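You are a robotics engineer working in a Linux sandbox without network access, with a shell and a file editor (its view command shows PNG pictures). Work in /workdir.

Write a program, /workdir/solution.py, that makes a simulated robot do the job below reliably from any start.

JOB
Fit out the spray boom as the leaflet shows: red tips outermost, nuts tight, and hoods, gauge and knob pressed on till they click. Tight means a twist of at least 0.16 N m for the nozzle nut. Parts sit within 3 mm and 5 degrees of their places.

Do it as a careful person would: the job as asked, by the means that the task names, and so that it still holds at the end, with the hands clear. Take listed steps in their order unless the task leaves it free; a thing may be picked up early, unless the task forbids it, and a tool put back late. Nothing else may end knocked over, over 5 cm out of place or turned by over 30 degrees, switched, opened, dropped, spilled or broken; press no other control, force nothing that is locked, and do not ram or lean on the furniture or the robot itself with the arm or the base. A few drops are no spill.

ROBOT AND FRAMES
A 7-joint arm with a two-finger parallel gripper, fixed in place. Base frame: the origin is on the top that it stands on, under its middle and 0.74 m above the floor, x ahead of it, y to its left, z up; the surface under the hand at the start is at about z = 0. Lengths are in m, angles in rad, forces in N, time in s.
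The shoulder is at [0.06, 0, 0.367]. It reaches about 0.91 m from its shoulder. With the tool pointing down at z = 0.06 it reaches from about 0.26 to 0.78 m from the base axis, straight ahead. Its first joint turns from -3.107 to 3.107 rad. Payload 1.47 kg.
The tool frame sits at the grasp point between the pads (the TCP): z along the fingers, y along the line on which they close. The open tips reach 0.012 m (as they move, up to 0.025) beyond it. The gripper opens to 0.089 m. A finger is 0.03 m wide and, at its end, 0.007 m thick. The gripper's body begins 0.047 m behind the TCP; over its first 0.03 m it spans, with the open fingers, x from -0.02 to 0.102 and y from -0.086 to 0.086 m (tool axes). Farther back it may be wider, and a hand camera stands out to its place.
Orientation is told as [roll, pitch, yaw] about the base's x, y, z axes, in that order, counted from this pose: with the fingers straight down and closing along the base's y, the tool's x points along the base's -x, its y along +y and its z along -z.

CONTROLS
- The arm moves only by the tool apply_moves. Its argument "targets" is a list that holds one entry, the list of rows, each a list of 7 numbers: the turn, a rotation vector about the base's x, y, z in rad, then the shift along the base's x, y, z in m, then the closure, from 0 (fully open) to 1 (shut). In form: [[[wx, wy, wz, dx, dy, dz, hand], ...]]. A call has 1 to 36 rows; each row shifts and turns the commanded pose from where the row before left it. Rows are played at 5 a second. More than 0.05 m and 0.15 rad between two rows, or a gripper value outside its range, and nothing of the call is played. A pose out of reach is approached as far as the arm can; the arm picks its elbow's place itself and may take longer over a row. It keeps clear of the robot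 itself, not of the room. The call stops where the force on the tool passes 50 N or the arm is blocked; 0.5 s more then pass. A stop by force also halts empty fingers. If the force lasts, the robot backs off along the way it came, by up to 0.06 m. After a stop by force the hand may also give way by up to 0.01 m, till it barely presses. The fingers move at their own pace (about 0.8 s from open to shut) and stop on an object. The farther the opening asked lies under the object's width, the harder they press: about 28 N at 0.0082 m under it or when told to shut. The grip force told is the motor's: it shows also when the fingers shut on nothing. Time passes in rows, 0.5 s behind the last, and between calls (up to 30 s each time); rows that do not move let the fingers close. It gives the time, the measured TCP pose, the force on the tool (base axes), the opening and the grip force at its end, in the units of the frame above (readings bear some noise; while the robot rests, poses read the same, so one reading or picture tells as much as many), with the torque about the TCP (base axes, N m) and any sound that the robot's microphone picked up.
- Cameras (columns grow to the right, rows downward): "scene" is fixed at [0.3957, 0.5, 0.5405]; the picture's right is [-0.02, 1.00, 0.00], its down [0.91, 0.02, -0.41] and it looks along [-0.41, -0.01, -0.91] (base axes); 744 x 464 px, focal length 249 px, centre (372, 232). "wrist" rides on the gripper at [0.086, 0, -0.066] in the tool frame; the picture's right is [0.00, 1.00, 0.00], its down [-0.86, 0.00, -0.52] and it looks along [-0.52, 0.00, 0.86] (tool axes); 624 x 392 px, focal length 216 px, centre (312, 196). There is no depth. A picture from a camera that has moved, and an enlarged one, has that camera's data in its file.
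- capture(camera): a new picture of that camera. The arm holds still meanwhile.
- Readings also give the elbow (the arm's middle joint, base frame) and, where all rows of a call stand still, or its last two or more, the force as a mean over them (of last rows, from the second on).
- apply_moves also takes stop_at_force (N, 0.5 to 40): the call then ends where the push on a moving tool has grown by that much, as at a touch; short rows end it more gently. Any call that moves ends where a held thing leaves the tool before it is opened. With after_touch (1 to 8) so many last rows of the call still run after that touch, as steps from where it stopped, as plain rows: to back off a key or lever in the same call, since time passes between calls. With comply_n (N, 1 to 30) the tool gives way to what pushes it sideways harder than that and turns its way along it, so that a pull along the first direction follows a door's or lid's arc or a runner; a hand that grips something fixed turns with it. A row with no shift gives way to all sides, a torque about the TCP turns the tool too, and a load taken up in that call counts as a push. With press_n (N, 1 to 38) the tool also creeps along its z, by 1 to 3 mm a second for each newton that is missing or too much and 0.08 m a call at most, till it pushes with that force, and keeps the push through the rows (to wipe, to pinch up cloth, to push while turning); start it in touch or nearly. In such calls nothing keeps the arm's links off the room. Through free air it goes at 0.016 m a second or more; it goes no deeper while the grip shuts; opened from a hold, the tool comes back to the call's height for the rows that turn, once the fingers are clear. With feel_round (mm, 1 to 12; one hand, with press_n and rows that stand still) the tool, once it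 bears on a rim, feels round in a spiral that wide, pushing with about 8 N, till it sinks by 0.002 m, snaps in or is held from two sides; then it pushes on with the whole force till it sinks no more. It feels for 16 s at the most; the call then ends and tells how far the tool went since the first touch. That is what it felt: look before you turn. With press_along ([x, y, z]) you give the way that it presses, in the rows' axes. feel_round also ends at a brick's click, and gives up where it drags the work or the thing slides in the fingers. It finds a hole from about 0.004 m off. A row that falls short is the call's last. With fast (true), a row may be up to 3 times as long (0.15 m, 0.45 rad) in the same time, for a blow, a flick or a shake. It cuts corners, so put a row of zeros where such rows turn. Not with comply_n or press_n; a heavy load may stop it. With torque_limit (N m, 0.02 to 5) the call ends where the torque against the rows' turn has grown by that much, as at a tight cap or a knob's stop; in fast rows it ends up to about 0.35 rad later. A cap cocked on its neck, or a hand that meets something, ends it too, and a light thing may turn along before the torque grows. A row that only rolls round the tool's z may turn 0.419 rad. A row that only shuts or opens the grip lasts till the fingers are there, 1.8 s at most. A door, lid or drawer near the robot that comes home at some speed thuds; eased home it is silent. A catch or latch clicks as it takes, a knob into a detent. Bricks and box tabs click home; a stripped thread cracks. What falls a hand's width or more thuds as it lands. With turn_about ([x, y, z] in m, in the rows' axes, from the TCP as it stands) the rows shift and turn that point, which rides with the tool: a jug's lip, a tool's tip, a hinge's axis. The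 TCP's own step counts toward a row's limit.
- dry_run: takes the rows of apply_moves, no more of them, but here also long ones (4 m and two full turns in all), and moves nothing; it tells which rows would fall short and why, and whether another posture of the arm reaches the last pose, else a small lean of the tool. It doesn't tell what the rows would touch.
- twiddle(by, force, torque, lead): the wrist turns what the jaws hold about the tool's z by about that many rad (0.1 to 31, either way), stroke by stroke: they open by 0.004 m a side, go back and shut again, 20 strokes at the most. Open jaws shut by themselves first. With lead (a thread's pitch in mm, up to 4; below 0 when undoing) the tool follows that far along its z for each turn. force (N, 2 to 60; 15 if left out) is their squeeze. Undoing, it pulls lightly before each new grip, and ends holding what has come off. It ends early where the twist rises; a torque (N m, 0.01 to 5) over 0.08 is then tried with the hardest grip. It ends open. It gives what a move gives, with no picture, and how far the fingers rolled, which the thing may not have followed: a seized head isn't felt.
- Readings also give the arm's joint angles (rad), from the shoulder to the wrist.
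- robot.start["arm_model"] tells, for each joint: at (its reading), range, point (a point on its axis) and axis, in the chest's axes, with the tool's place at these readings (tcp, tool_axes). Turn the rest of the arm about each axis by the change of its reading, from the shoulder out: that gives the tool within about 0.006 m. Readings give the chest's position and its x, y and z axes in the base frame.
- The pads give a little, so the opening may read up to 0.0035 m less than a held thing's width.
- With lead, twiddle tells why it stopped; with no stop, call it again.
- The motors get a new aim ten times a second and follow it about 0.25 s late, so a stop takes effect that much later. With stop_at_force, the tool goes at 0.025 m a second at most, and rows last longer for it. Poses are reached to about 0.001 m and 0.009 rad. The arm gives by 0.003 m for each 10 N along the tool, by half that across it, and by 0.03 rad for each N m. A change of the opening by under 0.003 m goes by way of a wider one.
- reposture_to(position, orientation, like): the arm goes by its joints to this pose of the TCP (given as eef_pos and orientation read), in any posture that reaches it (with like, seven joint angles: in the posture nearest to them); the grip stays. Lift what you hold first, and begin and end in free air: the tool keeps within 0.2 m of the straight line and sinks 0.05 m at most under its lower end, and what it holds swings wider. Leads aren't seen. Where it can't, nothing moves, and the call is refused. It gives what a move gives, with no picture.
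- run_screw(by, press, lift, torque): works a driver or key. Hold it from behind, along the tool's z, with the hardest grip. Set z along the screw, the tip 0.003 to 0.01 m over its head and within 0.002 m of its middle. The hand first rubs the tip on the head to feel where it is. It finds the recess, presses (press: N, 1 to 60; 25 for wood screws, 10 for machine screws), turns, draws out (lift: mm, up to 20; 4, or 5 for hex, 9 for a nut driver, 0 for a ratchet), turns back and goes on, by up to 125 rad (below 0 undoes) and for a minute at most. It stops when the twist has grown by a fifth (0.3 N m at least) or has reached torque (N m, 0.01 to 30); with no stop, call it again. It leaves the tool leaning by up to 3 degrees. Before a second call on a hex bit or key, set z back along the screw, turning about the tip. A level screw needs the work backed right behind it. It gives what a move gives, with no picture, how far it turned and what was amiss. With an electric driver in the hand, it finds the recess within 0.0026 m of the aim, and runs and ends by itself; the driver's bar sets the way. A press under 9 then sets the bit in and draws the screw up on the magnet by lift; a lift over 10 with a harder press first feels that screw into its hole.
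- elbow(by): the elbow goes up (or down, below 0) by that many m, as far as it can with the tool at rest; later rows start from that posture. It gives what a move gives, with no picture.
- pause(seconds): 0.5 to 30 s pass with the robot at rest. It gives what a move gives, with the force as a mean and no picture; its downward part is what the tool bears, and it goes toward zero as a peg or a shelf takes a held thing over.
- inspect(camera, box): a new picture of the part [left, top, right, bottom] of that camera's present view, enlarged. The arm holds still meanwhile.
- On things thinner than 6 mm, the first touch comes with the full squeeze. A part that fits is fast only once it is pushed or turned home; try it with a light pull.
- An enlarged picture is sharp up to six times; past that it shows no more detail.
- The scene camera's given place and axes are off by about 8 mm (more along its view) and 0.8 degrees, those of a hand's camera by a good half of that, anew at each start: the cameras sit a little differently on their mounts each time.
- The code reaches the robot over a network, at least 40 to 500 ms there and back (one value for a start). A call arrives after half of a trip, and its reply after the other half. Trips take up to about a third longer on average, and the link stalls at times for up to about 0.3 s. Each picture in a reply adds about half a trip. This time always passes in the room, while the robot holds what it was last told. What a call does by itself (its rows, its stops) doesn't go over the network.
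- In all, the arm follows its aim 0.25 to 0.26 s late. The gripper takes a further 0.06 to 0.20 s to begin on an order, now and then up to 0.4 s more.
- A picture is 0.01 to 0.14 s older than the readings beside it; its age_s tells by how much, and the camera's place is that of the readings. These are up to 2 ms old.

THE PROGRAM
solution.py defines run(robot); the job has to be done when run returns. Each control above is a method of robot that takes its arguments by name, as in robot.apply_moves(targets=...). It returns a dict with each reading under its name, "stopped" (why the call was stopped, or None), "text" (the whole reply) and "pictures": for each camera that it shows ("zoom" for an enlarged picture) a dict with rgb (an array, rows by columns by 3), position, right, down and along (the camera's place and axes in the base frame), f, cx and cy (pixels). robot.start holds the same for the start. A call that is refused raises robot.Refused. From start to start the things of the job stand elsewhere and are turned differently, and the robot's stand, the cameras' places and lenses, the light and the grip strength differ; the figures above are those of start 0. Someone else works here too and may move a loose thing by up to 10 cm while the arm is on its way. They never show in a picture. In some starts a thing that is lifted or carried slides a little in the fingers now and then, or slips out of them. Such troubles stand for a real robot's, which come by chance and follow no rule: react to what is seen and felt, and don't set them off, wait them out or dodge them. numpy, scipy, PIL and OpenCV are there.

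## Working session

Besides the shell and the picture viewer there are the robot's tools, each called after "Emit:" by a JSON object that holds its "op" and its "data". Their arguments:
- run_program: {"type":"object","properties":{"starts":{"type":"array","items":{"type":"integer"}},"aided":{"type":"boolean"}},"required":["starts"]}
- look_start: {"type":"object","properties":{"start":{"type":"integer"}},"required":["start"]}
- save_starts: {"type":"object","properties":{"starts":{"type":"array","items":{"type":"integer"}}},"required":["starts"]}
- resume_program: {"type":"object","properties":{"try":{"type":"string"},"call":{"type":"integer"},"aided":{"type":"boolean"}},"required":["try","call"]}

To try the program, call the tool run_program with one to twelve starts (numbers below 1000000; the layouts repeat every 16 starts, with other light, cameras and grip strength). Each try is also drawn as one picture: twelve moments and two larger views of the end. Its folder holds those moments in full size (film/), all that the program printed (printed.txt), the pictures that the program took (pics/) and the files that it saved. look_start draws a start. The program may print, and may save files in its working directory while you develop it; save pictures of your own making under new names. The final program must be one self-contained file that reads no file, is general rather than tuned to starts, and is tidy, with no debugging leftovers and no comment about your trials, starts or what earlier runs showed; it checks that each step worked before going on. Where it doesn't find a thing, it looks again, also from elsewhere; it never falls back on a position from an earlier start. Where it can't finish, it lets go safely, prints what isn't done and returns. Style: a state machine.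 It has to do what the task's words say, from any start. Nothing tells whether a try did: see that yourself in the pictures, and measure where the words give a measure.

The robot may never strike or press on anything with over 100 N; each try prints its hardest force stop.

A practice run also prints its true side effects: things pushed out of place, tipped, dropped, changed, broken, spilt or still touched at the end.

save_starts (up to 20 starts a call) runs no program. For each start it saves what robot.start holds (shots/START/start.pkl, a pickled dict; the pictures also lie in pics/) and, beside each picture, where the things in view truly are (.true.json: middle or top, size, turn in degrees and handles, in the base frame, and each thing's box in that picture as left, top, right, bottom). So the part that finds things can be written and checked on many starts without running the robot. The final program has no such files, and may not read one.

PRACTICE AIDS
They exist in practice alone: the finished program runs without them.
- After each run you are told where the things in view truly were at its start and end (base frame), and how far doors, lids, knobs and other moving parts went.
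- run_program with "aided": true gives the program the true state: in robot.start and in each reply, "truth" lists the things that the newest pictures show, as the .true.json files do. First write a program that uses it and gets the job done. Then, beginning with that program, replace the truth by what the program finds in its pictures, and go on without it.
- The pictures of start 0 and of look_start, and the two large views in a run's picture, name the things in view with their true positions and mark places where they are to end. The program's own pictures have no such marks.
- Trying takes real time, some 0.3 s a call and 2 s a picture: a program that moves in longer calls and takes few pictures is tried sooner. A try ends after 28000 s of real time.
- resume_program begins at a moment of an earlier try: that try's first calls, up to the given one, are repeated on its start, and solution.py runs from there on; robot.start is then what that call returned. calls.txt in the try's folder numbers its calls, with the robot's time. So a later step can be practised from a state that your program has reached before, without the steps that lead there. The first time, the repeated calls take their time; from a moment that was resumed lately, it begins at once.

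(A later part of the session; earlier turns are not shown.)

```bash
cd /workdir && cat src/c_arm.py src/d_eye.py src/e_find.py
```

```text
# ---------------------------------------------------------------- hand and arm

OPEN_GAP = 0.0888
ROW_DIGITS = 4      # the robot rounds each row to so many decimals
FLIPPED = 2.3       # the fifth joint's angle when the wrist is flipped over
PAD_HALF_WIDTH = 0.015
HAND_BODY = boxes((-22, 22, -52, 52, -78, -47), (-28, 28, -52, 52, -90, -78), (-38, 38, -55, 52, -180, -90),
                  (-58, -30, -20, 20, -118, -77), (72, 109, -19, 19, -93, -56), (38, 80, -8, 8, -125, -85))


class Unable(Exception):
    """A step cannot be done the way it was tried."""


def finger_reach(gap):
    """How far the finger ends stand beyond the TCP; they swing on 55 mm links."""
    return np.sqrt(0.055 ** 2 - (gap / 2 - 0.009) ** 2) - 0.030


def finger_boxes(gap):
    """Both fingers in the tool frame: two ends, two middles, then the knuckles."""
    y, z = gap / 2 / MM, finger_reach(gap) / MM
    outline = [(15.5, 0, 7, 0, 15), (16, 0, 13, 15, 37), (19, 2, 23, 37, 72), (13, 23, 37, 50, 72), (7, 20, 47, 60, 90)]
    return boxes(*[(-x, x, side * (y + y0), side * (y + y1), z - z0, z - z1)
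                   for x, y0, y1, z0, z1 in outline for side in (-1, 1)])


class Kinematics:
    """Forward and inverse kinematics from the model that the robot reports."""

    def __init__(self, start):
        model = start["arm_model"]
        chest = np.array(start["chest position"])
        self.at = np.array(model["at"])
        self.low, self.high = np.array(model["range"]).T
        self.points = np.array(model["point"]) + chest
        self.axes = unit(np.array(model["axis"]))
        self.tcp = np.array(model["tcp"]) + chest
        self.tool = tool_axes(start["orientation"])

    def forward(self, q):
        """Tool positions, tool axes, joint points and joint axes for rows of joint angles."""
        turned, shift = np.tile(np.eye(3), (len(q), 1, 1)), np.zeros((len(q), 3))
        points, axes = [], []
        for j in range(7):
            points.append(turned @ self.points[j] + shift)
            axes.append(turned @ self.axes[j])
            turned = turned @ Rot.from_rotvec(np.outer(q[:, j] - self.at[j], self.axes[j])).as_matrix()
            shift = points[-1] - turned @ self.points[j]
        return turned @ self.tcp + shift, turned @ self.tool, np.stack(points, 1), np.stack(axes, 1)

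    def solve(self, poses, seeds):
        """Joint angles for tool poses, near the seeds, and which of the poses they reach."""
        p, R = np.array([pose.p for pose in poses]), np.array([pose.R for pose in poses])
        q = seeds + np.zeros((len(poses), 7))
        flipped = abs(q[:, 4:5]) > 2
        for step in range(24):
            tcp, tool, points, axes = self.forward(q)
            miss = np.hstack([p - tcp, 0.3 * Rot.from_matrix(R @ tool.transpose(0, 2, 1)).as_rotvec()])
            Jt = np.concatenate([np.cross(axes, tcp[:, None] - points), 0.3 * axes], 2)
            J = Jt.transpose(0, 2, 1)
            easing = np.where(flipped, (np.sign(q) * FLIPPED - q) * [0, 0, 0, 0, 1.5, 0, 0], -q * [0, 0, 0.5, 0, 0.1, 0, 0])
            easing[:, 6] = 3 * (np.clip(wrap(q[:, 6]), -2.75, 2.75) - wrap(q[:, 6]))
            easing *= step < 16
            rest = miss[..., None] - J @ easing[..., None]
            change = easing + (Jt @ np.linalg.solve(J @ Jt + 1e-4 * np.eye(6), rest))[..., 0]
            q += change / np.maximum(1, abs(change).max(1, keepdims=True) / 0.4)
        return q, np.linalg.norm(miss, axis=1) < 0.001

    def within_limits(self, q):
        margin = np.array([0.4, 0.1, 0.1, 0.06, 0.1, 0.1, 0.15])
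        stretched, elbow_at_mast = q[:, 3] < 0.62, (q[:, 0] < -0.9) & (q[:, 1] < -0.57)
        return ((q > self.low + margin) & (q < self.high - margin)).all(1) & ~stretched & ~elbow_at_mast

    def postures(self, poses):
        """Pairs of a pose and elbow-up joint angles for it. Near the base the wrist may also be flipped over."""
        seeded = []
        for pose in poses:
            wrist = pose.p - 0.247 * pose.R[:, 2] - self.points[0]
            bearing, out = np.arctan2(wrist[1], wrist[0]), np.hypot(*wrist[:2])
            yaw = np.arctan2(pose.R[1, 0] + pose.R[0, 1], pose.R[0, 0] - pose.R[1, 1])
            shoulder, elbow = (np.interp(out, [0.15, 0.35, 0.75], angles) for angles in ([0, 0.1, 1.2], [2.9, 2.6, 1]))
            seeded.append((pose, [bearing, shoulder, 0, elbow, 0, np.pi - shoulder - elbow, bearing - yaw]))
            for side in (-1, 1) if out < 0.28 else ():
                seeded.append((pose, [bearing - 1.4 * side, 0.5, 1.7 * side, 2.7, FLIPPED * side, -0.6,
                                      bearing - yaw + FLIPPED * side]))
        if not seeded:
            return []
        poses, seeds = zip(*seeded)
        q, reached = self.solve(poses, np.array(seeds))
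        q[:, 6] = wrap(q[:, 6])
        return list(compress(zip(poses, q), reached & self.within_limits(q)))

    def onward(self, poses, joints):
        """Joint angles for poses that are come to from the given joint angles, and which of them can be used."""
        q, reached = self.solve(poses, joints)
        return q, reached & self.within_limits(q)

    def links(self, q):
        """Points along the middle of the hand, of wrist and forearm, and of shoulder and upper arm."""
        tcp, tool, points, axes = (value[0] for value in self.forward(q[None]))
        hand = Pose(tcp, tool).out([(0, 0, -0.02), (0, 0, -0.08), (0, 0, -0.14), (0.065, 0, -0.08)])
        forearm = np.vstack([tcp - np.outer([0.2, 0.25], tool[:, 2]),
                             points[4] - np.outer([0, 0.06, 0.12, 0.2, 0.3], axes[4])])
        upper_arm = np.vstack([points[1] - np.outer([0.06], UP), np.linspace(points[1], points[3], 6)])
        return hand, forearm, upper_arm


class Arm:
    """The robot's controls, with the commanded pose, the grip and the sounds kept track of."""

    def __init__(self, robot):
        self.robot = robot
        self.holding = None     # width of the thing in the fingers
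        self.sounds = ""
        self.note(robot.start)
        self.aim = self.pose
        self.asked_gap = self.gap

    def note(self, reply):
        self.reply = reply
        self.pose = Pose(np.array(reply["eef_pos"], float), tool_axes(reply["orientation"]))
        self.joints = np.array(reply["joint angles"], float)
        self.gap = reply["finger_gap"]
        self.sounds += str(reply.get("heard", ""))

    def check_hold(self):
        if self.holding and self.gap < max(self.holding - 0.0045, self.asked_gap + 0.001):
            self.holding = None
            self.aim = self.pose
            raise Unable("the part has slipped out of the fingers")

    def play(self, rows, **options):
        closure = float(np.clip(1 - self.asked_gap / OPEN_GAP, 0, 1))
        self.note(self.robot.apply_moves(targets=[[[*map(float, row), closure] for row in rows]], **options))

    def line(self, goal, step=0.015, touch=None):
        """Move straight to a pose. With touch (N), stop at such a push and tell whether there was one."""
        start, shift = self.aim, (goal.p - self.aim.p).round(ROW_DIGITS)
        spin = Rot.from_matrix(goal.R @ start.R.T).as_rotvec().round(ROW_DIGITS)
        count = int(np.clip(np.ceil(max(np.linalg.norm(shift) / step, np.linalg.norm(spin) / 0.1)), 1, 34))
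        rows = list(np.diff(np.linspace(0, np.r_[spin, shift], count + 1).round(ROW_DIGITS), axis=0))
        if touch:
            self.play(rows, stop_at_force=touch)
        else:
            self.play(rows + [np.zeros(6)] * int(np.linalg.norm(shift) > 0.004))
        stopped = bool(self.reply["stopped"])
        share = (self.pose.p - start.p) @ shift / (shift @ shift + 1e-12) if stopped else 1
        self.aim = Pose(start.p + share * shift, Rot.from_rotvec(share * spin).as_matrix() @ start.R)
        self.check_hold()
        if stopped and "left the tool" in self.reply["stopped"] and not self.holding:
            self.aim = self.pose
            return self.line(goal, step, touch)
        if (stopped and not touch) or np.linalg.norm(self.pose.p - self.aim.p) > 0.012:
            self.aim = self.pose
            raise Unable(f"the arm did not get there ({self.reply['stopped']})")
        return stopped

    def settle(self, goal, within, tries=6):
        """Ask for a pose again till it is met closely: each order is followed with a small error of its own."""
        for _ in range(tries):
            miss = goal.p - self.pose.p
            if np.linalg.norm(miss) < within:
                return
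            self.line(goal.shifted(0.5 * (miss + self.aim.p - goal.p)))

    def grip(self, gap):
        self.asked_gap = float(np.clip(gap, 0, OPEN_GAP))
        self.play([np.zeros(6)] * 2)

    def let_go(self, gap):
        self.holding = None
        self.grip(gap)

    def swing(self, goal, joints):
        """Go to a pose by the joints; tells whether the robot took the order."""
        orientation = Rot.from_matrix(goal.R @ TOOL_DOWN).as_euler("xyz")
        try:
            self.note(self.robot.reposture_to(position=goal.p.tolist(), orientation=orientation.tolist(),
                                              like=joints.tolist()))
        except self.robot.Refused as DEBUG_why:
            DEBUG("refused", self.joints, joints, DEBUG_why)
            return False
        DEBUG_SWING(joints, self.joints)
        arrived = not self.reply["stopped"] and np.linalg.norm(self.pose.p - goal.p) < 0.008
        self.aim = goal if arrived else self.pose
        self.check_hold()
        if not arrived:
            raise Unable(f"the arm was stopped on its way ({self.reply['stopped']})")
        return True

    def can_follow(self, *goals):
        """Whether straight moves through these poses are in reach from here."""
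        rows, last = [], self.aim
        for goal in goals:
            rows.append([*Rot.from_matrix(goal.R @ last.R.T).as_rotvec().tolist(), *(goal.p - last.p).tolist(),
                         float(1 - self.asked_gap / OPEN_GAP)])
            last = goal
        return "would fall short" not in self.robot.dry_run(targets=[rows])["text"]

    def screw(self, angle, torque, pitch):
        """Turn what is between the fingers; tells whether the torque was reached."""
        self.holding = None
        self.note(self.robot.twiddle(by=angle, torque=torque, lead=pitch))
        self.aim, self.asked_gap = self.pose, self.gap
        DEBUG("screw", self.reply["fingers rolled"], self.pose.p)
        return "torque asked" in (self.reply["stopped"] or "")


# ---------------------------------------------------------------- pictures

def camera_of(picture):
    axes = np.stack([picture["right"], picture["down"], picture["along"]], 1)
    return Pose(np.array(picture["position"], float), Rot.from_matrix(axes).as_matrix())


class View:
    """A picture with its camera; the mount's error (shift and turn, in the camera's axes) is allowed for."""

    def __init__(self, picture, told, mount_error=np.zeros(6), tool=None, gap=OPEN_GAP):
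        self.told, self.tool, self.gap = told, tool, gap
        DEBUG_VIEW(self, picture)
        self.rgb = np.asarray(picture["rgb"])
        self.f = picture["f"]
        self.centre = np.array([picture["cx"], picture["cy"]]) - 0.5
        self.size = np.array(self.rgb.shape[1::-1])
        self.correct(mount_error)

    def correct(self, mount_error):
        self.camera = Pose(self.told.out(mount_error[:3]), self.told.R @ Rot.from_rotvec(mount_error[3:]).as_matrix())

    def pixels(self, points):
        seen = self.camera.into(points)
        return seen[..., :2] / np.maximum(seen[..., 2:], 0.002) * self.f + self.centre

    def shows(self, points, border=2):
        pixels = self.pixels(points)
        return ((pixels >= border) & (pixels <= self.size - 1 - border)).all(-1)

    def rays(self, pixels):
        flat = (np.asarray(pixels) - self.centre) / self.f
        return unit(np.concatenate([flat, np.ones_like(flat[..., :1])], -1)) @ self.camera.R.T

    def at_height(self, pixels, height):
        rays = self.rays(pixels)
        return self.camera.p + rays * (height - self.camera.p[2]) / np.minimum(rays[..., 2:], -0.01)

    def behind_hand(self, points, margin):
        hand = np.concatenate([finger_boxes(self.gap), HAND_BODY[:1]])
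        return boxes_hide(self.tool.into(self.camera.p), self.tool.into(points), hand, margin)

    def logs(self, blur):
        return np.log(cv2.GaussianBlur(self.rgb.astype(np.float32), (0, 0), blur) + 10)

    def sample(self, image, points, outside=0.0):
        """The image's values at a two-dimensional array of points."""
        return cv2.remap(image, self.pixels(points).astype(np.float32), None, cv2.INTER_LINEAR, borderValue=outside)


class Eye:
    """The hand camera."""

    def __init__(self, robot, arm):
        self.robot, self.arm = robot, arm
        self.whole = robot.start["pictures"]["wrist"]
        told = camera_of(self.whole)
        self.mount = Pose(arm.pose.into(told.p), arm.pose.R.T @ told.R)
        self.mount_error = np.zeros(6)

    def tool_for(self, camera):
        axes = camera.R @ self.mount.R.T
        return Pose(camera.p - axes @ self.mount.p, axes)

    def view_of(self, picture):
        """The camera's pose is taken from the tool's, so that what is seen agrees with where the fingers go."""
        tool = self.arm.pose
        return View(picture, Pose(tool.out(self.mount.p), tool.R @ self.mount.R), self.mount_error, tool, self.arm.gap)

    def look(self):
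        return self.view_of(self.robot.capture(camera="wrist")["pictures"]["wrist"])

    def look_at(self, point, radius):
        """An enlarged picture of what lies within the radius of a point."""
        seen = self.mount.into(self.arm.pose.into(point))
        half = np.array([self.whole["cx"], self.whole["cy"]])
        depth = max(seen[2], 0.03)
        share = np.clip(self.whole["f"] * radius * np.linalg.norm(seen) / depth ** 2 / half[1], 1 / 6, 1)
        if share > 0.8:
            return self.look()
        middle = np.clip(half + self.whole["f"] * seen[:2] / depth, share * half, (2 - share) * half)
        box = np.round([*(middle - share * half), *(middle + share * half)]).astype(int).tolist()
        return self.view_of(self.robot.inspect(camera="wrist", box=box)["pictures"]["zoom"])


def table_grid(middle, half, pitch, height):
    ticks = np.arange(-round(half / pitch), round(half / pitch) + 1) * pitch
    x, y = np.meshgrid(middle[0] + ticks, middle[1] + ticks, indexing="ij")
    return np.stack([x, y, np.full_like(x, height)], -1)


def find_cradle(view, middle, half, yaws, pitch):
    """Match the wooden cradle and rack to a picture. Gives the boom's frame and how clear the match is."""
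    logs = view.logs(0.8)
    wood = np.clip(logs[..., 0] - logs[..., 1], 0, 0.6)
    grid = table_grid(middle, half + 0.3, pitch, 0.015)
    plan = view.sample(wood, grid, outside=float(np.median(wood)))
    patch = table_grid((0, 0), 0.31, pitch, 0.0119)

    def mean(image, where):
        return cv2.filter2D(image, -1, (where / where.sum()).reshape(patch.shape[:2]).astype(np.float32))

    best, frame = -np.inf, None
    for yaw in yaws:
        points = Pose.on_table(0, 0, yaw).into(patch.reshape(-1, 3))
        plank, pipe = box_distance(points, PLANKS), box_distance(points, PIPE)
        on, off = (plank < 0.001) & (pipe > 0.012), (plank > 0.004) & (plank < 0.04)
        spread = sum(mean(plan ** 2, where) - mean(plan, where) ** 2 for where in (on, off))
        match = (mean(plan, on) - mean(plan, off)) / np.sqrt(spread + 0.01)
        if match.max() > best:
            best, frame = match.max(), Pose.on_table(*grid.reshape(-1, 3)[match.argmax(), :2], yaw)
    return frame, best


def find_hole(view, expected, bore, search, pitch=0.0003):
    """The middle of a dark round hole in a level surface near the expected point, or None."""
    grid = table_grid(expected, bore / 2 + search, pitch, expected[2])
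    if not view.shows(grid[::len(grid) - 1, ::len(grid) - 1]).all():
        return None
    red = view.sample(view.rgb[..., 0].astype(np.float32), grid)
    around = np.percentile(red, 70)
    dark = np.clip((0.75 * around - red) / (0.45 * around + 1), 0, 1)
    count, labels, stats, _ = cv2.connectedComponentsWithStats((dark > 0).astype(np.uint8))
    for n in range(1, count):
        left, top, width, height = stats[n, :4]
        weight = dark * (labels == n)
        diameter = 2 * pitch * np.sqrt(weight.sum() / np.pi)
        whole = min(left, top) > 0 and max(left + width, top + height) < len(grid)
        if whole and abs(np.log(width / height)) < 0.22 and -0.0028 < diameter - bore < 0.0012:
            return np.tensordot(weight, grid, 2) / weight.sum()
    return None


def calibrate(views, boom, mount_error):
    """Fit the camera's mount and the rack's place to the rack's holes as several views show them.

    Gives the mount's error, the boom's frame and how many of the views agree with them.
    """
    x = np.r_[mount_error, boom.p[:2], np.arctan2(boom.R[1, 0], boom.R[0, 0])]
    for search, softness in ((0.012, 0.5), (0.005, 0.12)):
        sightings = []
        for view in views:
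            view.correct(x[:6])
            holes = enumerate(zip(Pose.on_table(*x[6:]).out(RACK_HOLES), RACK_BORES))
            found = {n: find_hole(view, hole, bore, search) for n, (hole, bore) in holes
                     if unit(view.camera.p - hole)[2] > 0.55}
            found = {n: view.pixels(hole) for n, hole in found.items() if hole is not None}
            if found:
                sightings.append((view, list(found), np.array(list(found.values()))))

        def misses(x):
            holes = Pose.on_table(*x[6:]).out(RACK_HOLES)
            for view, _, _ in sightings:
                view.correct(x[:6])
            return [(view.pixels(holes[numbers]) - pixels).ravel() for view, numbers, pixels in sightings]

        x = least_squares(lambda x: np.concatenate(misses(x) + [12 * x[:6]]), x,
                          loss="cauchy" if softness < 0.2 else "soft_l1", f_scale=softness, x_scale=MM).x
    agreeing = sum(len(miss) >= 6 and np.median(abs(miss)) < 0.25 for miss in misses(x))
    DEBUG("calibrate", (x * 1000).round(2), [(len(m) // 2, round(float(np.median(abs(m))), 2)) for m in misses(x)])
    for view in views:
        view.correct(x[:6])
    return x[:6], Pose.on_table(*x[6:]), agreeing


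# ---------------------------------------------------------------- finding things by their colour

def table_colour(views, bench):
    """The table's colour, as logarithms; it serves as the white balance."""
    cells = bench.boom.out(table_grid((-0.1, 0.2), 0.3, 0.015, 0))
    return np.median(np.concatenate([view.sample(view.logs(2), cells)[view.shows(cells)] for view in views]), 0)


def colour_mask(view, colour, table):
    """Which pixels have one of the parts' colours."""
    logs = view.logs(0.7) - table.astype(np.float32)
    redder, yellower = logs[..., 0] - logs[..., 1], logs[..., 1] - logs[..., 2]
    return {"red": (redder - 0.5 * np.maximum(yellower, 0) > 0.33) & (logs[..., 0] > -1.3),
            "blue": (redder + yellower < -0.65) & (yellower < -0.3),
            "green": (0.5 * yellower - redder > 0.2) & (redder < -0.1) & (yellower > -0.08),
            "yellow": yellower - 2 * abs(redder - 0.07) > 0.25,
            "white": (redder + yellower < -0.1) & (logs[..., 2] > 0.05)}[colour]


def bright_spots(view):
    blue = view.rgb[..., 2]
    around = cv2.medianBlur(np.maximum(blue, int(0.85 * np.percentile(blue, 60))), 91)
    return view.logs(0.7)[..., 2] - np.log(around + 10.0) > 0.17


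def find_leaflet(views, bench):
    """The leaflet's frame, from the white sheet's lower edge and the lower part of its sides."""
    along, up = np.linspace(-0.2, 0.2, 21), np.linspace(0.01, 0.13, 10)
    edge = np.array([(0, y, 0) for y in along] + [(0, side * 0.21, z) for z in up for side in (-1, 1)])
    inward = np.array([(0, 0, 1)] * len(along) + [(0, -side, 0) for _ in up for side in (-1, 1)])
    lean = turn([0, 1, 0], LEAFLET_LEAN)
    whites = [view.logs(1) @ np.float32([-1, 0, 2]) for view in views]
    best = np.array([0.2, 0.0, 0.0])
    for steps, counts, width in (([0.007, 0.012, 0.04], [12, 22, 8], 0.012), ([0.002, 0.003, 0.01], [5, 5, 5], 0.004)):
        ticks = [middle + step * np.arange(-count, count + 1) for middle, step, count in zip(best, steps, counts)]
        guesses = np.stack(np.meshgrid(*ticks), -1).reshape(-1, 3)
        axes = Rot.from_rotvec(guesses[:, 2:] * UP).as_matrix() @ lean
        inside, outside = (bench.boom.out((edge + side * inward) @ axes.transpose(0, 2, 1) + guesses[:, None] * [1, 1, 0])
                           for side in (width, -width))
        steps_seen, seen = 0, 0.5
        for view, white in zip(views, whites):
            shown = view.shows(inside) & view.shows(outside)
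            steps_seen += shown * np.clip((view.sample(white, inside) - view.sample(white, outside)) / 0.2, -1, 1)
            seen += shown
        scores = (steps_seen / seen).mean(1)
        best = guesses[scores.argmax()]
    DEBUG("leaflet", best, scores.max())
    return Pose(bench.boom.out([*best[:2], 0]), bench.boom.R @ turn(UP, best[2])) if scores.max() > 0.3 else None


def paint(view, part, coats):
    """A picture of a part's tones, the farther coats first."""
    rise = (view.camera.p - part.at(0)) @ part.axis
    picture = np.zeros(view.rgb.shape[:2], np.float32)
    for rings, tone in sorted(coats, key=lambda coat: -abs(coat[0][:, 0].mean() - rise)):
        pixels = view.pixels(ring_points(part.at(0), part.axis, rings, 32).reshape(-1, 3)).clip(-2000, 2000)
        cv2.fillConvexPoly(picture, cv2.convexHull((16 * pixels).astype(np.int32)), tone, shift=4)
    return picture


def silhouette(view, part):
    """The pixels that a part covers."""
    return paint(view, part, [(rings, 1) for rings in part.kind.rings.reshape(-1, 2, 2)]) > 0


def find_parts(view, bench, table):
    """The loose parts that a picture shows from above, roughly placed."""
    def on_open_table(mask):
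        points = view.at_height(np.argwhere(mask)[:, ::-1], 0.002)
        hidden = view.behind_hand(points, 2 * MM) | bench.hides(view.camera.p, points, bench.loose(), 5 * MM, wood=False)
        mask[mask] = bench.on_table(points) & ~hidden
        return mask

    def stands_out(blob):
        around = on_open_table(cv2.dilate(blob, np.ones((15, 15))) > cv2.dilate(blob, np.ones((7, 7))))
        blue = view.rgb[..., 2]
        return around.any() and np.percentile(blue[blob > 0], 80) > 1.15 * np.percentile(blue[around], 93)

    found = []
    for colour in dict.fromkeys(kind.colour for kind in KINDS):
        mask = colour_mask(view, colour, table) & (colour != "white" or bright_spots(view))
        mask = on_open_table(mask).astype(np.uint8)
        mask = cv2.morphologyEx(mask, cv2.MORPH_CLOSE, np.ones((3, 3)))
        for contour in cv2.findContours(mask, cv2.RETR_EXTERNAL, cv2.CHAIN_APPROX_SIMPLE)[0]:
            if cv2.contourArea(contour) > 6:
                blob = cv2.drawContours(np.zeros_like(mask), [contour], 0, 1, cv2.FILLED)
                if colour != "white" or stands_out(blob):
                    found += parts_in_blob(view, np.argwhere(blob)[:, ::-1], [k for k in KINDS if k.colour == colour])
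    glints = [part for part in found for other in found if part.kind is STRAINER and other.kind is not STRAINER
              and np.linalg.norm(other.middle - part.middle) < other.kind.span + 2 * MM]
    return [part for part in found if part not in glints]


def parts_in_blob(view, pixels, kinds):
    """Tell from a patch of colour how many parts it is, and whether the small or the large kind."""
    ray = view.at_height(pixels.mean(0), 0.02) - view.camera.p
    area = len(pixels) * (ray @ view.camera.R[:, 2]) ** 3 / np.linalg.norm(ray) / view.f ** 2
    kind = kinds[-1] if area > 480 * MM ** 2 else kinds[0]
    height = kind.height * (0.95 if kind.colour == "white" else 0.55)

    def part_at(pixels):
        return Part(kind, view.at_height(pixels.mean(0), height) + (kind.height / 2 - height) * UP)

    share = len(pixels) / max(silhouette(view, part_at(pixels)).sum(), 1)
    cut_off = pixels.min() == 0 or (pixels == view.size - 1).any()
    if unit(ray)[2] > -0.62 or cut_off or not (0.1 if kind is STRAINER else 0.25) < share < 3.5:
        return []
    longest = np.linalg.eigh(np.cov(pixels.T))[1][:, 1]
    return [part_at(piece) for piece in np.array_split(pixels[np.argsort(pixels @ longest)], max(1, int(share + 0.35)))]
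```

```bash
cd /workdir && cat src/g_move.py src/i_plan.py
```

```text
# ---------------------------------------------------------------- planning the arm's way

LINK_RADIUS = 0.05
AWKWARDNESS = np.array([0, 0, 0.6, 0, 0.4, 0, 0.1])     # for each joint, of one rad out of its middle
BODY_SKIN = np.vstack([box_skin(box, 0.035) for box in HAND_BODY])


def hand_points(gap, load=None):
    return np.vstack([BODY_SKIN, *map(box_corners, finger_boxes(gap)), *([load.skin()[::2]] if load else [])])


class Pilot:
    """Takes the hand from place to place, clear of what stands on the bench."""

    def __init__(self, arm, eye, bench, kinematics):
        self.arm, self.eye, self.bench, self.kinematics = arm, eye, bench, kinematics

    def room(self, points, without=()):
        """The least distance of these points from the table and the things on it."""
        return min(self.bench.distance(points, without).min(), points[:, 2].min())

    def arm_room(self, joints, without=()):
        """The least distance of the arm from the bench, and of the hand from the upper arm."""
        hand, forearm, upper_arm = self.kinematics.links(joints)
        from_itself = np.linalg.norm(np.vstack([hand, forearm[:2]])[:, None] - upper_arm, axis=2).min() - 0.07
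        from_bench = self.bench.distance(np.vstack([forearm, upper_arm[3:]]), without, 0.1).min()
        return min(from_bench, forearm[:, 2].min(), from_itself) - LINK_RADIUS

    def way_is_clear(self, start, end, hand):
        """Whether the arm and these points of the hand keep their room between two sets of joint angles."""
        postures = np.linspace(start, end, 3 + int(abs(end - start) @ [14, 14, 8, 10, 5, 5, 2]))
        tcps, tools, _, _ = self.kinematics.forward(postures)

        def room(n):
            return min(self.room(Pose(tcps[n], tools[n]).out(hand)), self.arm_room(postures[n]))

        first, last = room(0), room(-1)
        needed = min(0.022, 0.7 * first, 0.7 * last, first - MM)
        return last > needed and all(room(n) > needed for n in range(1, len(postures) - 1))

    def swing(self, goal, joints, start):
        """Go to a pose by the joints. Where that is refused, a long way is halved and a short one is gone straight."""
        if self.arm.swing(goal, joints):
            return
        if abs(joints - start).max() < 0.4:
            self.arm.line(goal, step=0.03)
            return
        halfway = (start + joints) / 2
        (tcp,), (tool,), _, _ = self.kinematics.forward(halfway[None])
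        self.swing(Pose(tcp, tool), halfway, start)
        self.swing(goal, joints, halfway)

    def above(self, pose, joints):
        """Higher poses, straight above and at an easy distance from the shoulder, each with its joints."""
        foot = self.kinematics.points[0] * [1, 1, 0]
        offset = pose.p * [1, 1, 0] - foot
        upright = Rot.align_vectors([-UP], [pose.R[:, 2]])[0].as_matrix() @ pose.R
        poses = [pose.shifted(shift) for shift in (0.04 * UP, 0.1 * UP, 0.02 * unit(offset) - 0.06 * pose.R[:, 2])]
        for height, nearest, farthest in ((0.18, 0.22, 0.7), (0.25, 0.3, 0.6), (0.32, 0.36, 0.42), (0.45, 0.45, 0.52)):
            place = foot + np.clip(np.linalg.norm(offset), nearest, farthest) * unit(offset) + max(height, pose.p[2]) * UP
            poses.append(Pose(place, pose.R if height < 0.3 else upright))
        postures, usable = self.kinematics.onward(poses, joints)
        return list(compress(zip(poses, postures), usable))

    def route(self, start, end, hand):
        """The shortest clear chain of poses with their joints from one to another, by way of higher ones."""
        if self.way_is_clear(start[1], end[1], hand):
            return [end]
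        stops = [start, end, *self.above(*start), *self.above(*end)]
        postures = np.array([joints for _, joints in stops])
        apart = abs(postures[:, None] - postures).max(2) + 0.3
        frontier, reached = [(apart[0, n] + apart[n, 1], apart[0, n], [0, n]) for n in range(2, len(stops))], {0}
        frontier.sort()
        while frontier:
            _, length, chain = heappop(frontier)
            before, last = chain[-2:]
            if last not in reached and self.way_is_clear(postures[before], postures[last], hand):
                if last == 1:
                    return [stops[n] for n in chain[1:]]
                reached.add(last)
                for n in range(len(stops)):
                    heappush(frontier, (length + apart[last, n] + apart[n, 1] * (n != 1), length + apart[last, n], [*chain, n]))
        return []

    def can_leave(self, pose, joints, gap):
        """Whether there is a clear way from a pose up into free air."""
        return any(self.route((pose, joints), high, hand_points(gap)) for high in self.above(pose, joints)[-2:])

    def route_to(self, goal, joints, load=None):
        return self.route((self.arm.pose, self.arm.joints), (goal, joints), hand_points(self.arm.gap, load))

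    def travel(self, route):
        if not route:
            raise Unable("no clear way for the arm")
        for stop in route:
            self.swing(*stop, self.arm.joints)
        self.arm.line(route[-1][0])

    def point_camera(self, place, target, roll=None):
        """Bring the camera to a place, looking at the target; roll is the last joint's preferred angle."""
        along = unit(target - place)
        axes = np.stack([*across(along), along], 1)
        poses = [self.eye.tool_for(Pose(place, axes @ turn(UP, spin) @ turn([1, 0, 0], nod)))
                 for spin in np.radians(np.arange(0, 360, 20)) for nod in (0, -0.3)]

        def cost(option):
            joints = option[1]
            if roll is None:
                return abs(joints) @ AWKWARDNESS + 0.4 * abs(joints - self.arm.joints).max() + 0.4 * abs(joints[6])
            return abs(joints) @ AWKWARDNESS + 3 * abs(joints[6] - roll)

        hand = hand_points(self.arm.gap)
        usable = ((pose, joints) for pose, joints in sorted(self.kinematics.postures(poses), key=cost)
                  if min(self.room(pose.out(hand)), self.arm_room(joints)) > 0.025)
        for pose, joints in islice(usable, 2):
            if route := self.route_to(pose, joints):
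                self.travel(route)
                return True
        return False

    def watch(self, part, distance, slants, unlike=()):
        """Bring the camera to where it sees a part well, from another side than the given places."""
        skin = part.skin()[::3] + 2 * MM * UP
        camera = self.arm.pose.out(self.eye.mount.p)
        options = []
        for rank, slant in enumerate(slants):
            for bearing in np.radians(np.arange(0, 360, 30 if slant else 360)):
                way = np.cos(slant) * UP + np.sin(slant) * level(bearing)
                place = part.middle + distance * way
                hidden = self.bench.hides(place, skin, [part]).mean()
                if hidden < 0.55 and all(angle_between(way, unit(other - part.middle)) > 0.5 for other in unlike):
                    options.append((rank + 8 * hidden + np.linalg.norm(place - camera), place))
        return any(self.point_camera(place, part.middle) for _, place in sorted(options, key=lambda option: option[0]))


# ---------------------------------------------------------------- planning grips

HOVER = 0.05
SLANTS = np.radians(np.arange(-174, 181, 6))
ASKEW = np.radians(12)      # a part that is only pushed in finds its seat at this tilt
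LEAN_COST = 1.2


@dataclass
class Hold:
    """A way to have a part between the fingers."""
    part: Part          # in the tool frame
    width: float
    cost: float = 0.0
    askew: float = 0.0  # the tilt at which the part is to go into its seat
    slack: float = 0.0  # by how much the part may be narrower, as it turns between the closing fingers

    def squared(self):
        """The hold to go by at the goal."""
        kind, axis = self.part.kind, turn([0, 1, 0], self.askew) @ self.part.axis
        middle = self.part.at(0) + (kind.height / 2 - kind.radius * abs(self.askew)) * axis
        return Hold(Part(kind, middle, axis), self.width)


@dataclass
class Stance:
    """Where the hand takes or leaves a part, and how far it is open there."""
    pose: Pose
    opening: float
    way: list           # the shifts by which the hand leaves
    joints: np.ndarray  # at the end of that way
    cost: float


@dataclass
class Plan:
    part: Part
    goal: Part
    hold: Hold
    pick: Stance


def slanted(slant):
    """A held part's axis in the tool frame."""
    return np.array([np.sin(slant), 0, -np.cos(slant)])


@cache
def holds(kind, band, slant):
    """The sound holds on one of a kind's bands with its axis at this slant to the fingers, the best first."""
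    if band is None:
        return rough_holds(kind, slant)
    low, high, width = kind.bands[band]
    axis, end = slanted(slant), finger_reach(width)
    contact = np.linspace(low, high, 19)[:, None] * axis
    rings = np.vstack([np.linspace(*section.reshape(2, 2), 8) for section in kind.sections])
    flanges = ring_points(np.zeros(3), axis, rings, 90).reshape(-1, 3)
    flanges = flanges[flanges[:, 1] > width / 2 + 0.4 * MM]

    def inset(points):
        return np.minimum(PAD_HALF_WIDTH - abs(points[:, 0]), end - points[:, 2])

    found = []
    for aside in (0, 6, -6, 11, -11, 14, -14):
        sound = []
        for depth in np.arange(-4, 14, 0.5):
            foot = np.array([aside * MM, 0, end - depth * MM]) - contact.mean(0)
            gripped = np.clip(inset(foot + contact) / (0.1 * width), 0, 1).mean() * (high - low)
            if gripped > MM + 0.08 * width and (inset(foot + flanges) < -1.2 * MM).all():
                cost = 2 * max(0, 1 - gripped / min(high - low, 0.012)) + 0.04 * abs(aside) + 0.01 * depth
                sound.append(Hold(Part(kind, foot + kind.height / 2 * axis, axis), width, cost))
        if sound:
            best = np.argmin([hold.cost for hold in sound])
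            found += [sound[n] for n in sorted({0, best // 2, best})]
    return sorted(found, key=lambda hold: hold.cost)


def rough_holds(kind, slant):
    """Holds round a part's middle, whichever way it lies. They only serve to get it out of a tight spot."""
    width = max(kind.height, 2 * kind.radius) + 0.2 * kind.span
    return [Hold(Part(kind, np.array([aside * MM, 0, finger_reach(width) - depth * kind.radius]), slanted(slant)),
                 width, 1 + 0.08 * abs(aside) - depth, slack=0.45 * width)
            for aside in (0, 6, -6, 11, -11) for depth in (0.6, 0.35)]


@cache
def hand_skins(gap):
    """Points on the hand, from the finger ends back, each lot with the room that it needs and the room that is ample."""
    fingers = finger_boxes(gap)
    return [(np.vstack([box_skin(box, pitch * MM) for box in solid]), least * MM, ample * MM)
            for solid, pitch, least, ample in ((fingers[:2], 4, 1.4, 6), (fingers[2:], 8, 1, 10), (HAND_BODY, 12, 2.5, 16))]


def tools_round(part, held):
    """All the tool's axes, at small steps, that bring a held part's axis onto a given part's."""
    spins = Rot.from_rotvec(np.outer(np.radians(np.arange(0, 360, 4.5)), UP)).as_matrix()
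    return np.stack([*across(part.axis), part.axis], 1) @ spins @ np.stack([*across(held.axis), held.axis])


class Planner:
    """Chooses how to hold a part, so that it can be both taken where it is and left where it is to go."""

    def __init__(self, pilot):
        self.pilot, self.bench, self.kinematics = pilot, pilot.bench, pilot.kinematics
        self.failed = []    # tool poses at which something went wrong

    def way_out(self, axes, part):
        """The shifts that leave a part: as steeply up as open fingers can, and from the table then back along the hand."""
        steep = unit(UP - axes[2, 1] * axes[:, 1])
        if part.seat:
            top = max(thing.top for thing in self.bench.stack(part.seat) if thing is not part)
            return [(top - part.at(0)[2] + 0.022 + 0.7 * part.kind.radius) * steep]
        return [HOVER * steep] if axes[2, 2] < -0.99 else [0.3 * HOVER * steep, -0.7 * HOVER * axes[:, 2]]

    def postures(self, part, held):
        """The tool's axes at which the arm reaches a part, each with the joints there and above and the cost."""
        options = self.kinematics.postures([Pose(part.middle - R @ held.middle, R) for R in tools_round(part, held)
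                                            if R[2, 2] < 0.05 and abs(R[2, 1]) < 0.6])
        if not options:
            return []
        poses, low = zip(*options)
        high, usable = self.kinematics.onward([pose.shifted(sum(self.way_out(pose.R, part))) for pose in poses], low)
        usable &= abs(high - low).max(1) < 1
        costs = np.abs(low) @ AWKWARDNESS + [self.pose_cost(pose) for pose in poses]
        return [(poses[n].R, (low[n], high[n]), costs[n]) for n in np.argsort(costs) if usable[n]]

    def pose_cost(self, pose):
        """What speaks against a pose: a leaning hand, fingers at unequal heights, the camera close to the arm's foot."""
        lean = angle_between(pose.R[:, 2], -UP)
        from_foot = np.hypot(*(pose.out(self.pilot.eye.mount.p) - self.kinematics.points[0])[:2])
        return LEAN_COST * lean + 1 - np.cos(lean) + 2 * abs(pose.R[2, 1]) + 8 * max(0, 0.22 - from_foot)

    def spare_room(self, pose, gap, without):
        """How much room the hand has: 0 where it has the least that it needs, 1 where it has ample."""
        skins = [(pose.out(skin), least, ample) for skin, least, ample in hand_skins(round(gap, 3))]
        spare = min(1, *((skin[:, 2].min() - least) / (0.6 * ample - least) for skin, least, ample in skins))
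        for skin, least, ample in skins:
            if spare > 0:
                spare = min(spare, (self.bench.distance(skin, without, 0.02).min() - least) / (ample - least))
        return spare

    def stance(self, part, hold, postures=None):
        """The best stance for having a part, held in this way, at its pose; None if there is none."""
        best = None
        for R, joints, cost in self.postures(part, hold.part) if postures is None else postures:
            if best and cost > best.cost:
                break
            pose = Pose(part.middle - R @ hold.part.middle, R)
            cost += 1.5 * sum(np.linalg.norm(pose.p - other.p) < 0.04 and np.trace(R.T @ other.R) > 2.8
                              for other in self.failed)
            options = []
            for play, risk in ((0.012, 0), (0.006, 0.5)):
                spare = self.spare_room(pose, hold.width + play, [part])
                if spare > 0:
                    options.append((risk + (1 - spare) + 1.5 * (1 - spare) ** 4, hold.width + play))
                if spare == 1:
                    break
            if not options or min(self.pilot.arm_room(q, [part]) for q in joints) < 0.008:
                continue
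            risk, opening = min(options)
            way = self.way_out(R, part)
            above = pose.shifted(sum(way))
            cost += risk + self.bench.hides(above.out(self.pilot.eye.mount.p), part.skin()[::4] + 2 * MM * UP,
                                            [part, *self.bench.stack(part.seat or "")]).mean()
            if ((best is None or cost < best.cost)
                    and all(self.spare_room(pose.shifted(shift), opening, [part]) > 0 for shift in (way[0] / 2, way[0], sum(way)))
                    and self.pilot.can_leave(above, joints[1], opening)):
                best = Stance(pose, opening, way, joints[1], cost)
        return best

    def resting_places(self, part):
        """Poses on open table at which a part can be left: upright, or else lying with its top toward the robot."""
        bench, foot = self.bench, self.kinematics.points[0] * [1, 1, 0]
        spots = bench.boom.out(table_grid((0, 0), 0.6, 0.03, 0).reshape(-1, 3))
        spots = spots[(box_distance(bench.boom.into(spots), TABLE) < -0.07)
                      & (abs(np.linalg.norm(spots - foot, axis=1) - 0.5) < 0.17)]
        for tilt in dict.fromkeys((0, part.kind.tilts[0], np.pi / 2)):
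            options = []
            for swerve in (-1.2, -0.6, 0.6, 1.2) if tilt else (0,):
                ways = unit(foot - spots) @ turn(UP, swerve)
                room = np.min([bench.distance(spots + along * np.sin(tilt) * ways + 0.01 * UP, [part], 0.1)
                               for along in (0, 0.06, 0.12, 0.18)], 0)
                merit = room - 0.03 * np.linalg.norm(spots - part.middle, axis=1)
                options += [(merit[n], spots[n], ways[n]) for n in np.flatnonzero(room > part.kind.span + 0.015)]
            options.sort(key=lambda option: -option[0])
            for _, spot, way in options[:20:5]:
                yield Part(part.kind, spot + part.kind.resting_height(tilt) * UP, np.cos(tilt) * UP + np.sin(tilt) * way)

    def plans(self, part, goals, rough=False):
        """The best plan for each of the goals that a part can be got to."""
        kind = part.kind
        taken = Part(kind, part.middle) if rough else part

        @cache
        def picks(band, slant):
            options = holds(kind, band, slant)
            postures = options and self.postures(taken, options[0].part)
            return [(hold, cache(partial(self.stance, part, hold, postures))) for hold in options if postures]

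        for goal in goals:
            bands = [None] if rough else [0] if goal.seat else range(len(kind.bands))
            askews = [0, ASKEW] if goal.seat and kind.fitting == "push" else [0]
            ways = [(LEAN_COST * (abs(abs(slant) - taken.tilt) + abs(abs(slant) - askew - goal.tilt)), slant, band, askew)
                    for slant, band, askew in product(SLANTS, bands, askews) if abs(slant) >= askew]
            best, least = None, np.inf
            for leaning, slant, band, askew in sorted(ways, key=lambda way: way[0]):
                postures = None
                for hold, pick in picks(band, slant) if leaning + 0.3 < least else ():
                    hold = replace(hold, cost=hold.cost + 6 * askew, askew=np.sign(slant) * askew)
                    if leaning + hold.cost + 0.3 > least or not pick():
                        continue
                    postures = self.postures(goal, hold.squared().part) if postures is None else postures
                    place = self.stance(goal, hold.squared(), postures)
                    if place and (cost := hold.cost + pick().cost + place.cost) < least:
                        best, least = Plan(part, goal, hold, pick()), cost
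            DEBUG("plan", kind.name, least)
            if best:
                yield best

    def possible_without(self, absent, part, goals):
        everything = self.bench.parts
        self.bench.parts = [thing for thing in everything if thing not in absent]
        possible = any(self.plans(part, goals))
        self.bench.parts = everything
        return possible

    def leads_on(self, plan, goals):
        """Whether the part could be taken on from where a plan leaves it to one of the goals."""
        return self.possible_without([plan.part], plan.goal, goals)

    def in_the_way(self, part, goals):
        """The loose part, if any, that has to be moved first: nearer ones are left out till there is a plan."""
        others = sorted(self.bench.loose(), key=lambda other: np.linalg.norm(other.middle - part.middle))[1:5]
        if not others or not self.possible_without(others, part, goals):
            return []
        return [next(other for n, other in enumerate(others, 1) if self.possible_without(others[:n], part, goals))]
```

```bash
cd /workdir && cat dev/dbg.py dev/x_drop.py dev/mk.sh dev/ed.py dev/ev.py; ls dev
```

```text
import time as _time, pickle as _pickle, os as _os
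np.set_printoptions(suppress=True, linewidth=200, precision=4)
_OFFLINE=_os.path.exists('/workdir/dev') and _os.getcwd()=='/workdir'
_STATE={'t':0,'calls':0}
def DEBUG(*a):
    a=[round(float(x),4) if isinstance(x,(float,np.floating)) else x for x in a]
    if _OFFLINE: print('  #',*a)
    else:
        with open('log.txt','a') as f: print(f"[{_STATE['calls']} {_STATE['t']:.0f}]",*a,file=f)
def DEBUG_KEEP(*a):
    if not _OFFLINE:
        with open('keep.pkl','ab') as f: _pickle.dump((_STATE['calls'],*[_plain(x) for x in a]),f)
def _plain(x):
    if isinstance(x,Part): return dict(kind=[n for n,v in globals().items() if v is x.kind][0],middle=x.middle,axis=x.axis,seat=x.seat)
    if isinstance(x,Pose): return dict(p=x.p,R=x.R)
    if isinstance(x,Bench): return dict(boom=_plain(x.boom),leaflet=_plain(x.leaflet),parts=_plain(x.parts))
    if isinstance(x,Edges): return x.view.n
    if isinstance(x,(list,tuple)): return [_plain(y) for y in x]
    return x
class DEBUG_ROBOT:
    def __init__(s,r): s.r=r; s.start=r.start; s.Refused=r.Refused
    def __getattr__(s,n):
        def f(**k):
            _STATE['calls']+=1
            r=getattr(s.r,n)(**k); _STATE['t']=r.get('t',_STATE['t'])
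            for p in (r.get('pictures') or {}).values(): p['call']=_STATE['pics']=_STATE.get('pics',0)+1
            if r.get('pictures'): _STATE['truth']=r.get('truth')
            if r.get('heard') or (r.get('stopped') and 'as much as was asked' not in r['stopped']): DEBUG('  >',n,r.get('stopped'),r.get('heard'))
            return r
        return f
def DEBUG_TRUTH(part):
    t=_STATE.get('truth') or []
    if isinstance(t,dict): t=t.get('things',[])
    t=[x for x in t if 'centre' in x and getattr(part.kind,'name','?').split()[-1] in x['name']]
    if not t: return ''
    x=min(t,key=lambda x:np.linalg.norm(part.middle-x['centre']))
    return f"err {((part.middle-x['centre'])*1000).round(1)} tilt {np.degrees(part.tilt):.0f}/{x['tilt']}"
def DEBUG_VIEW(v,p):
    v.n=p.get('call')
    if v.n: DEBUG_KEEP('pic',v.n,v.told,v.tool,v.gap,_STATE.get('truth'))
def DEBUG_PRINT(*a):
    DEBUG('!!',*a); print(f"[{_STATE['calls']}]",*a)
def DEBUG_STATE(j):
    DEBUG_KEEP('state',j.bench,j.eye.mount_error,j.scout.table,[STEPS.index(s) for s in j.done])
def DEBUG_PLAN(j):
    h,s=j.hold,j.stance; a=h.part.axis
    DEBUG(f"PLAN {j.part.kind.name} -> {j.goal.seat or j.goal.middle} tilt {np.degrees(j.part.tilt):.0f}->{np.degrees(j.goal.tilt):.0f} slant {np.degrees(np.arctan2(a[0],-a[2])):.0f} foot {(h.part.at(0)-[0,0,finger_reach(h.width)]).round(4)*1e3} hc {h.cost:.2f} lean {np.degrees(np.arccos(-s.pose.R[2,2])):.0f} play {(s.opening-h.width)*1e3:.0f} cost {s.cost:.2f}")
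    if not j.goal.seat: DEBUG_PRINT('relocate',j.part.kind.name,round(np.degrees(j.part.tilt)),round(np.degrees(j.goal.tilt)))
def DEBUG_HELD(j,g):
    t=_STATE.get('truth') or []
    if isinstance(t,dict): t=t.get('things',[])
    t=[x for x in t if 'centre' in x and g.kind.name.split()[-1] in x['name']]
    if t:
        x=min(t,key=lambda x:np.linalg.norm(g.middle-x['centre'])); d=(x['centre']-g.middle)@j.arm.pose.R*1000
        DEBUG('HELD true-guess (tool)',d.round(1),'tilt',x['tilt'])
        if np.linalg.norm(d)>1.8 or abs(x['tilt']-np.degrees(g.tilt))>3: DEBUG_PRINT('held off',g.kind.name,d.round(1),x['tilt'])
def DEBUG_NUDGE(k,n):
    i=round((np.linalg.norm(n)/.00055)**2)
    if i>1: DEBUG_PRINT('nudges',k.name,i)
def DEBUG_SWING(a,b):
    DEBUG_KEEP('swing',a,b)
    if abs(a-b).max()>.5: DEBUG('OTHER POSTURE',a.round(2),b.round(2))


class DropJob(Job):
    """practice harness: lets the first part of each kind go in mid-air, to exercise the recovery"""
    dropped=None
    def carry(self):
        if self.dropped is None:
            self.dropped=[]; self.rng=np.random.default_rng(int(self.scene['rgb'].sum()))
        if self.goal.seat and self.dropped.count(self.kind)<DROPS.get(self.kind,0) and getattr(self,'step_dropped',-1)!=len(self.done):
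            self.dropped.append(self.kind); self.step_dropped=len(self.done); u=self.rng.random()
            if u>.75: Job.carry(self)
            elif u>.3:
                s=self.planner.stance(self.goal,self.hold.squared())
                route=self.pilot.route((self.arm.pose,self.arm.joints),(s.pose.shifted(sum(s.way)),s.joints),hand_points(self.arm.gap,self.hold.part))
                qs=[self.arm.joints]+[q for _,q in route]; i=int(np.argmax([abs(b-a).max() for a,b in zip(qs,qs[1:])]))
                for stop in route[:i]: self.pilot.swing(*stop,self.arm.joints)
                q=qs[i]+self.rng.uniform(.1,.9)*(qs[i+1]-qs[i]); (t,),(R,),_,_=self.pilot.kinematics.forward(q[None]); self.pilot.swing(Pose(t,R),q,self.arm.joints)
            DEBUG('TESTDROP',self.kind.name,self.bench.boom.into(self.arm.pose.p))
            self.arm.let_go(self.arm.gap+.008); self.arm.grip(self.hold.width-self.hold.slack-SQUEEZE)
            raise Unable('test drop')
        return Job.carry(self)
    def choose(self):
        if self.attempts>=9 and self.kind and not self.arm.holding:
            seat=self.open_seats(self.kind)[-1]; DEBUG_PRINT('GIVE UP',self.kind.name)
            self.done|={s for s in STEPS if s[1]==seat}; self.attempts=0
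        return Job.choose(self)
    def inspect(self): return self.finish

DROPS={STRAINER:2,RED_TIP:1,BLUE_TIP:1,NUT:2,HOOD:2,GAUGE:1,KNOB:1}
def run(robot):
    global print
    import builtins; _print=builtins.print
    print=lambda *a,**k: _print(*a,**k) if k or any(w in str(a) for w in ('GIVE','Not done','fitted')) else None
    DropJob(DEBUG_ROBOT(robot)).run()
#!/bin/bash
# usage: mk.sh [extra.py]  -> debug build
cd /workdir; cat src/a_head.py dev/dbg.py src/[b-z]_*.py $1 > solution.py; python -m py_compile solution.py
python dev/names.py
python dev/smoke.py
def sub(f,a,b,n=1):
    import glob
    f=glob.glob(f'/workdir/src/{f}*')[0] if len(f)==1 else f
    s=open(f).read(); assert a in s,(f,a); open(f,'w').write(s.replace(a,b,n))
def cut(f,a,b,new):
    import glob
    f=glob.glob(f'/workdir/src/{f}*')[0] if len(f)==1 else f
    s=open(f).read(); i=s.index(a); j=s.index(b,i+1) if b else len(s); open(f,'w').write(s[:i]+new+s[j:])
from lib import *
import lib,collections,multiprocessing as mp
lib.DEBUG=lambda *a:0
cv2.setNumThreads(1)
RUNS={}
def one(c):
    if c['d'] not in RUNS: RUNS[c['d']]=Run(c['d'])
    r=RUNS[c['d']]; B0=r.bench(max(c['call'],r.of('map')[0][0])); kind=getattr(lib,c['kind']); rng=np.random.default_rng(c['call'])
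    B=Bench(); B.boom,B.leaflet=B0.boom,B0.leaflet; m,ax,_=c['old']
    B.parts=[p for p in B0.parts if not ((p.seat is None and p.kind.colour==kind.colour or p.kind is kind) and np.linalg.norm((p.middle-m)[:2])<.03)]
    S=Scout(None,None,B); S.table=r.table; st=c['state']; t=time.time(); scores=[]
    bf=S.best_fit
    def best_fit(*a):
        f=bf(*a); scores.append(round(f[1],2)); return f
    S.best_fit=best_fit
    part=Part(kind,m,ax)
    if st in('check','examine_seat','inspect'): part.seat=min(SEATS,key=lambda s:np.linalg.norm((B.seat(s)-m)[:2])); B.parts=[p for p in B.parts]; 
    if part.seat:
        B.parts=[Part(p.kind,np.r_[r.B.seat(p.seat)[:2],p.middle[2]],p.axis,p.seat) if p.seat else p for p in B.parts]
    E=[Edges(r.view(n),B,part) for n in c['views']]
    if st=='examine':
        part.middle=m+rng.normal(0,.003,3); fit,s=S.likeliest(E,S.loose_searches(part))
    elif st=='examine_seat': fit,s=S.likeliest(E,S.seat_searches(part))
    elif st in('check','inspect'): fit,s=S.best_fit(E,[Part(kind,B.seat(part.seat,kind.home+kind.height/2))],freedom(.3,2,.01),.001,np.arange(0,kind.rim-kind.home+.002,.001))
    elif st=='survey': fit,s=S.best_fit(E,[part],RESTING,.002)
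    elif st=='approach':
        if c['truth'] and c['truth'][1]==0 and c['truth'][0][2]<kind.height/2+.002: part=Part(kind,np.r_[c['truth'][0][:2],kind.height/2])
        fit,s=S.best_fit(E,[part],RESTING,.002)
    elif st=='held':
        g=Part(kind,*c['guess']); fit,s=lib.fit_in_hand(E[0],g); scores.append(round(s,2))
    return dict(c,new=(fit.middle,fit.axis,s),newkind=kname(fit.kind),scores=scores,time=time.time()-t)
def tilt(a): return np.degrees(np.arccos(np.clip(a[2],-1,1)))
if __name__=='__main__':
    C=pickle.load(open('dev/cases.pkl','rb')); C=[c for c in C if eval(sys.argv[1],dict(c,np=np,tilt=tilt))]
    with mp.Pool(2) as p: R=p.map(one,C,4)
    pickle.dump(R,open('/tmp/ev.pkl','wb')); G=collections.defaultdict(list)
    for c in R: G[c['state'],c['kind']].append(c)
    for g,L in G.items():
        T=[c for c in L if c['truth']]; line=f"{g[0][:12]:12} {g[1]:8} n={len(L):3} t={np.mean([c['time'] for c in L]):.1f}"
        for w in('old','new'):
            e=[np.linalg.norm(c[w][0]-c['truth'][0])*1e3 for c in T] or [0]
            line+=f" | {w} score {np.percentile([c[w][2] for c in L],[0,10,50]).round(2)} err {np.percentile(e,[50,90,100]).round(1)}"
        print(line)
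    for c in R:
        if len(sys.argv)>2: break
        if c['new'][2]<.5 or c['truth'] and (np.linalg.norm(c['new'][0]-c['truth'][0])>.0018 or abs(tilt(c['new'][1])-c['truth'][1])>5):
            print(c['d'][5:],c['call'],c['state'],c['kind'],len(c['views']),list(map(float,c['scores'])),*((((c['new'][0]-c['truth'][0])*1e3).round(1),round(tilt(c['new'][1])),c['truth'][1]) if c['truth'] else ()))
base.py
cal0.npy
cal1.py
cal2.py
cases.pkl
cases.py
dbg.py
drops.py
e1.py
e2.py
e3.py
e4.py
e5.py
e6.py
e7.py
e8.py
e9.py
ed.py
ev.py
kin.py
lay.py
lay2.py
lg.sh
lib.py
m1.py
m2.py
m3.py
mk.sh
mont.py
names.py
pio.py
rims.py
show.py
smoke.py
t1.py
t10.py
t11.py
t12.py
t13.py
t14.py
t15.py
t16.py
t17.py
t18.py
t19.py
t2.py
t20.py
t21.py
t22.py
t23.py
t24.py
t25.py
t26.py
t27.py
t28.py
t29.py
t3.py
t30.py
t31.py
t32.py
t33.py
t34.py
t35.py
t36.py
t37.py
t38.py
t39.py
t4.py
t40.py
t41.py
t42.py
t43.py
t44.py
t5.py
t6.py
t7.py
t8.py
t9.py
x1.py
x_drop.py
```

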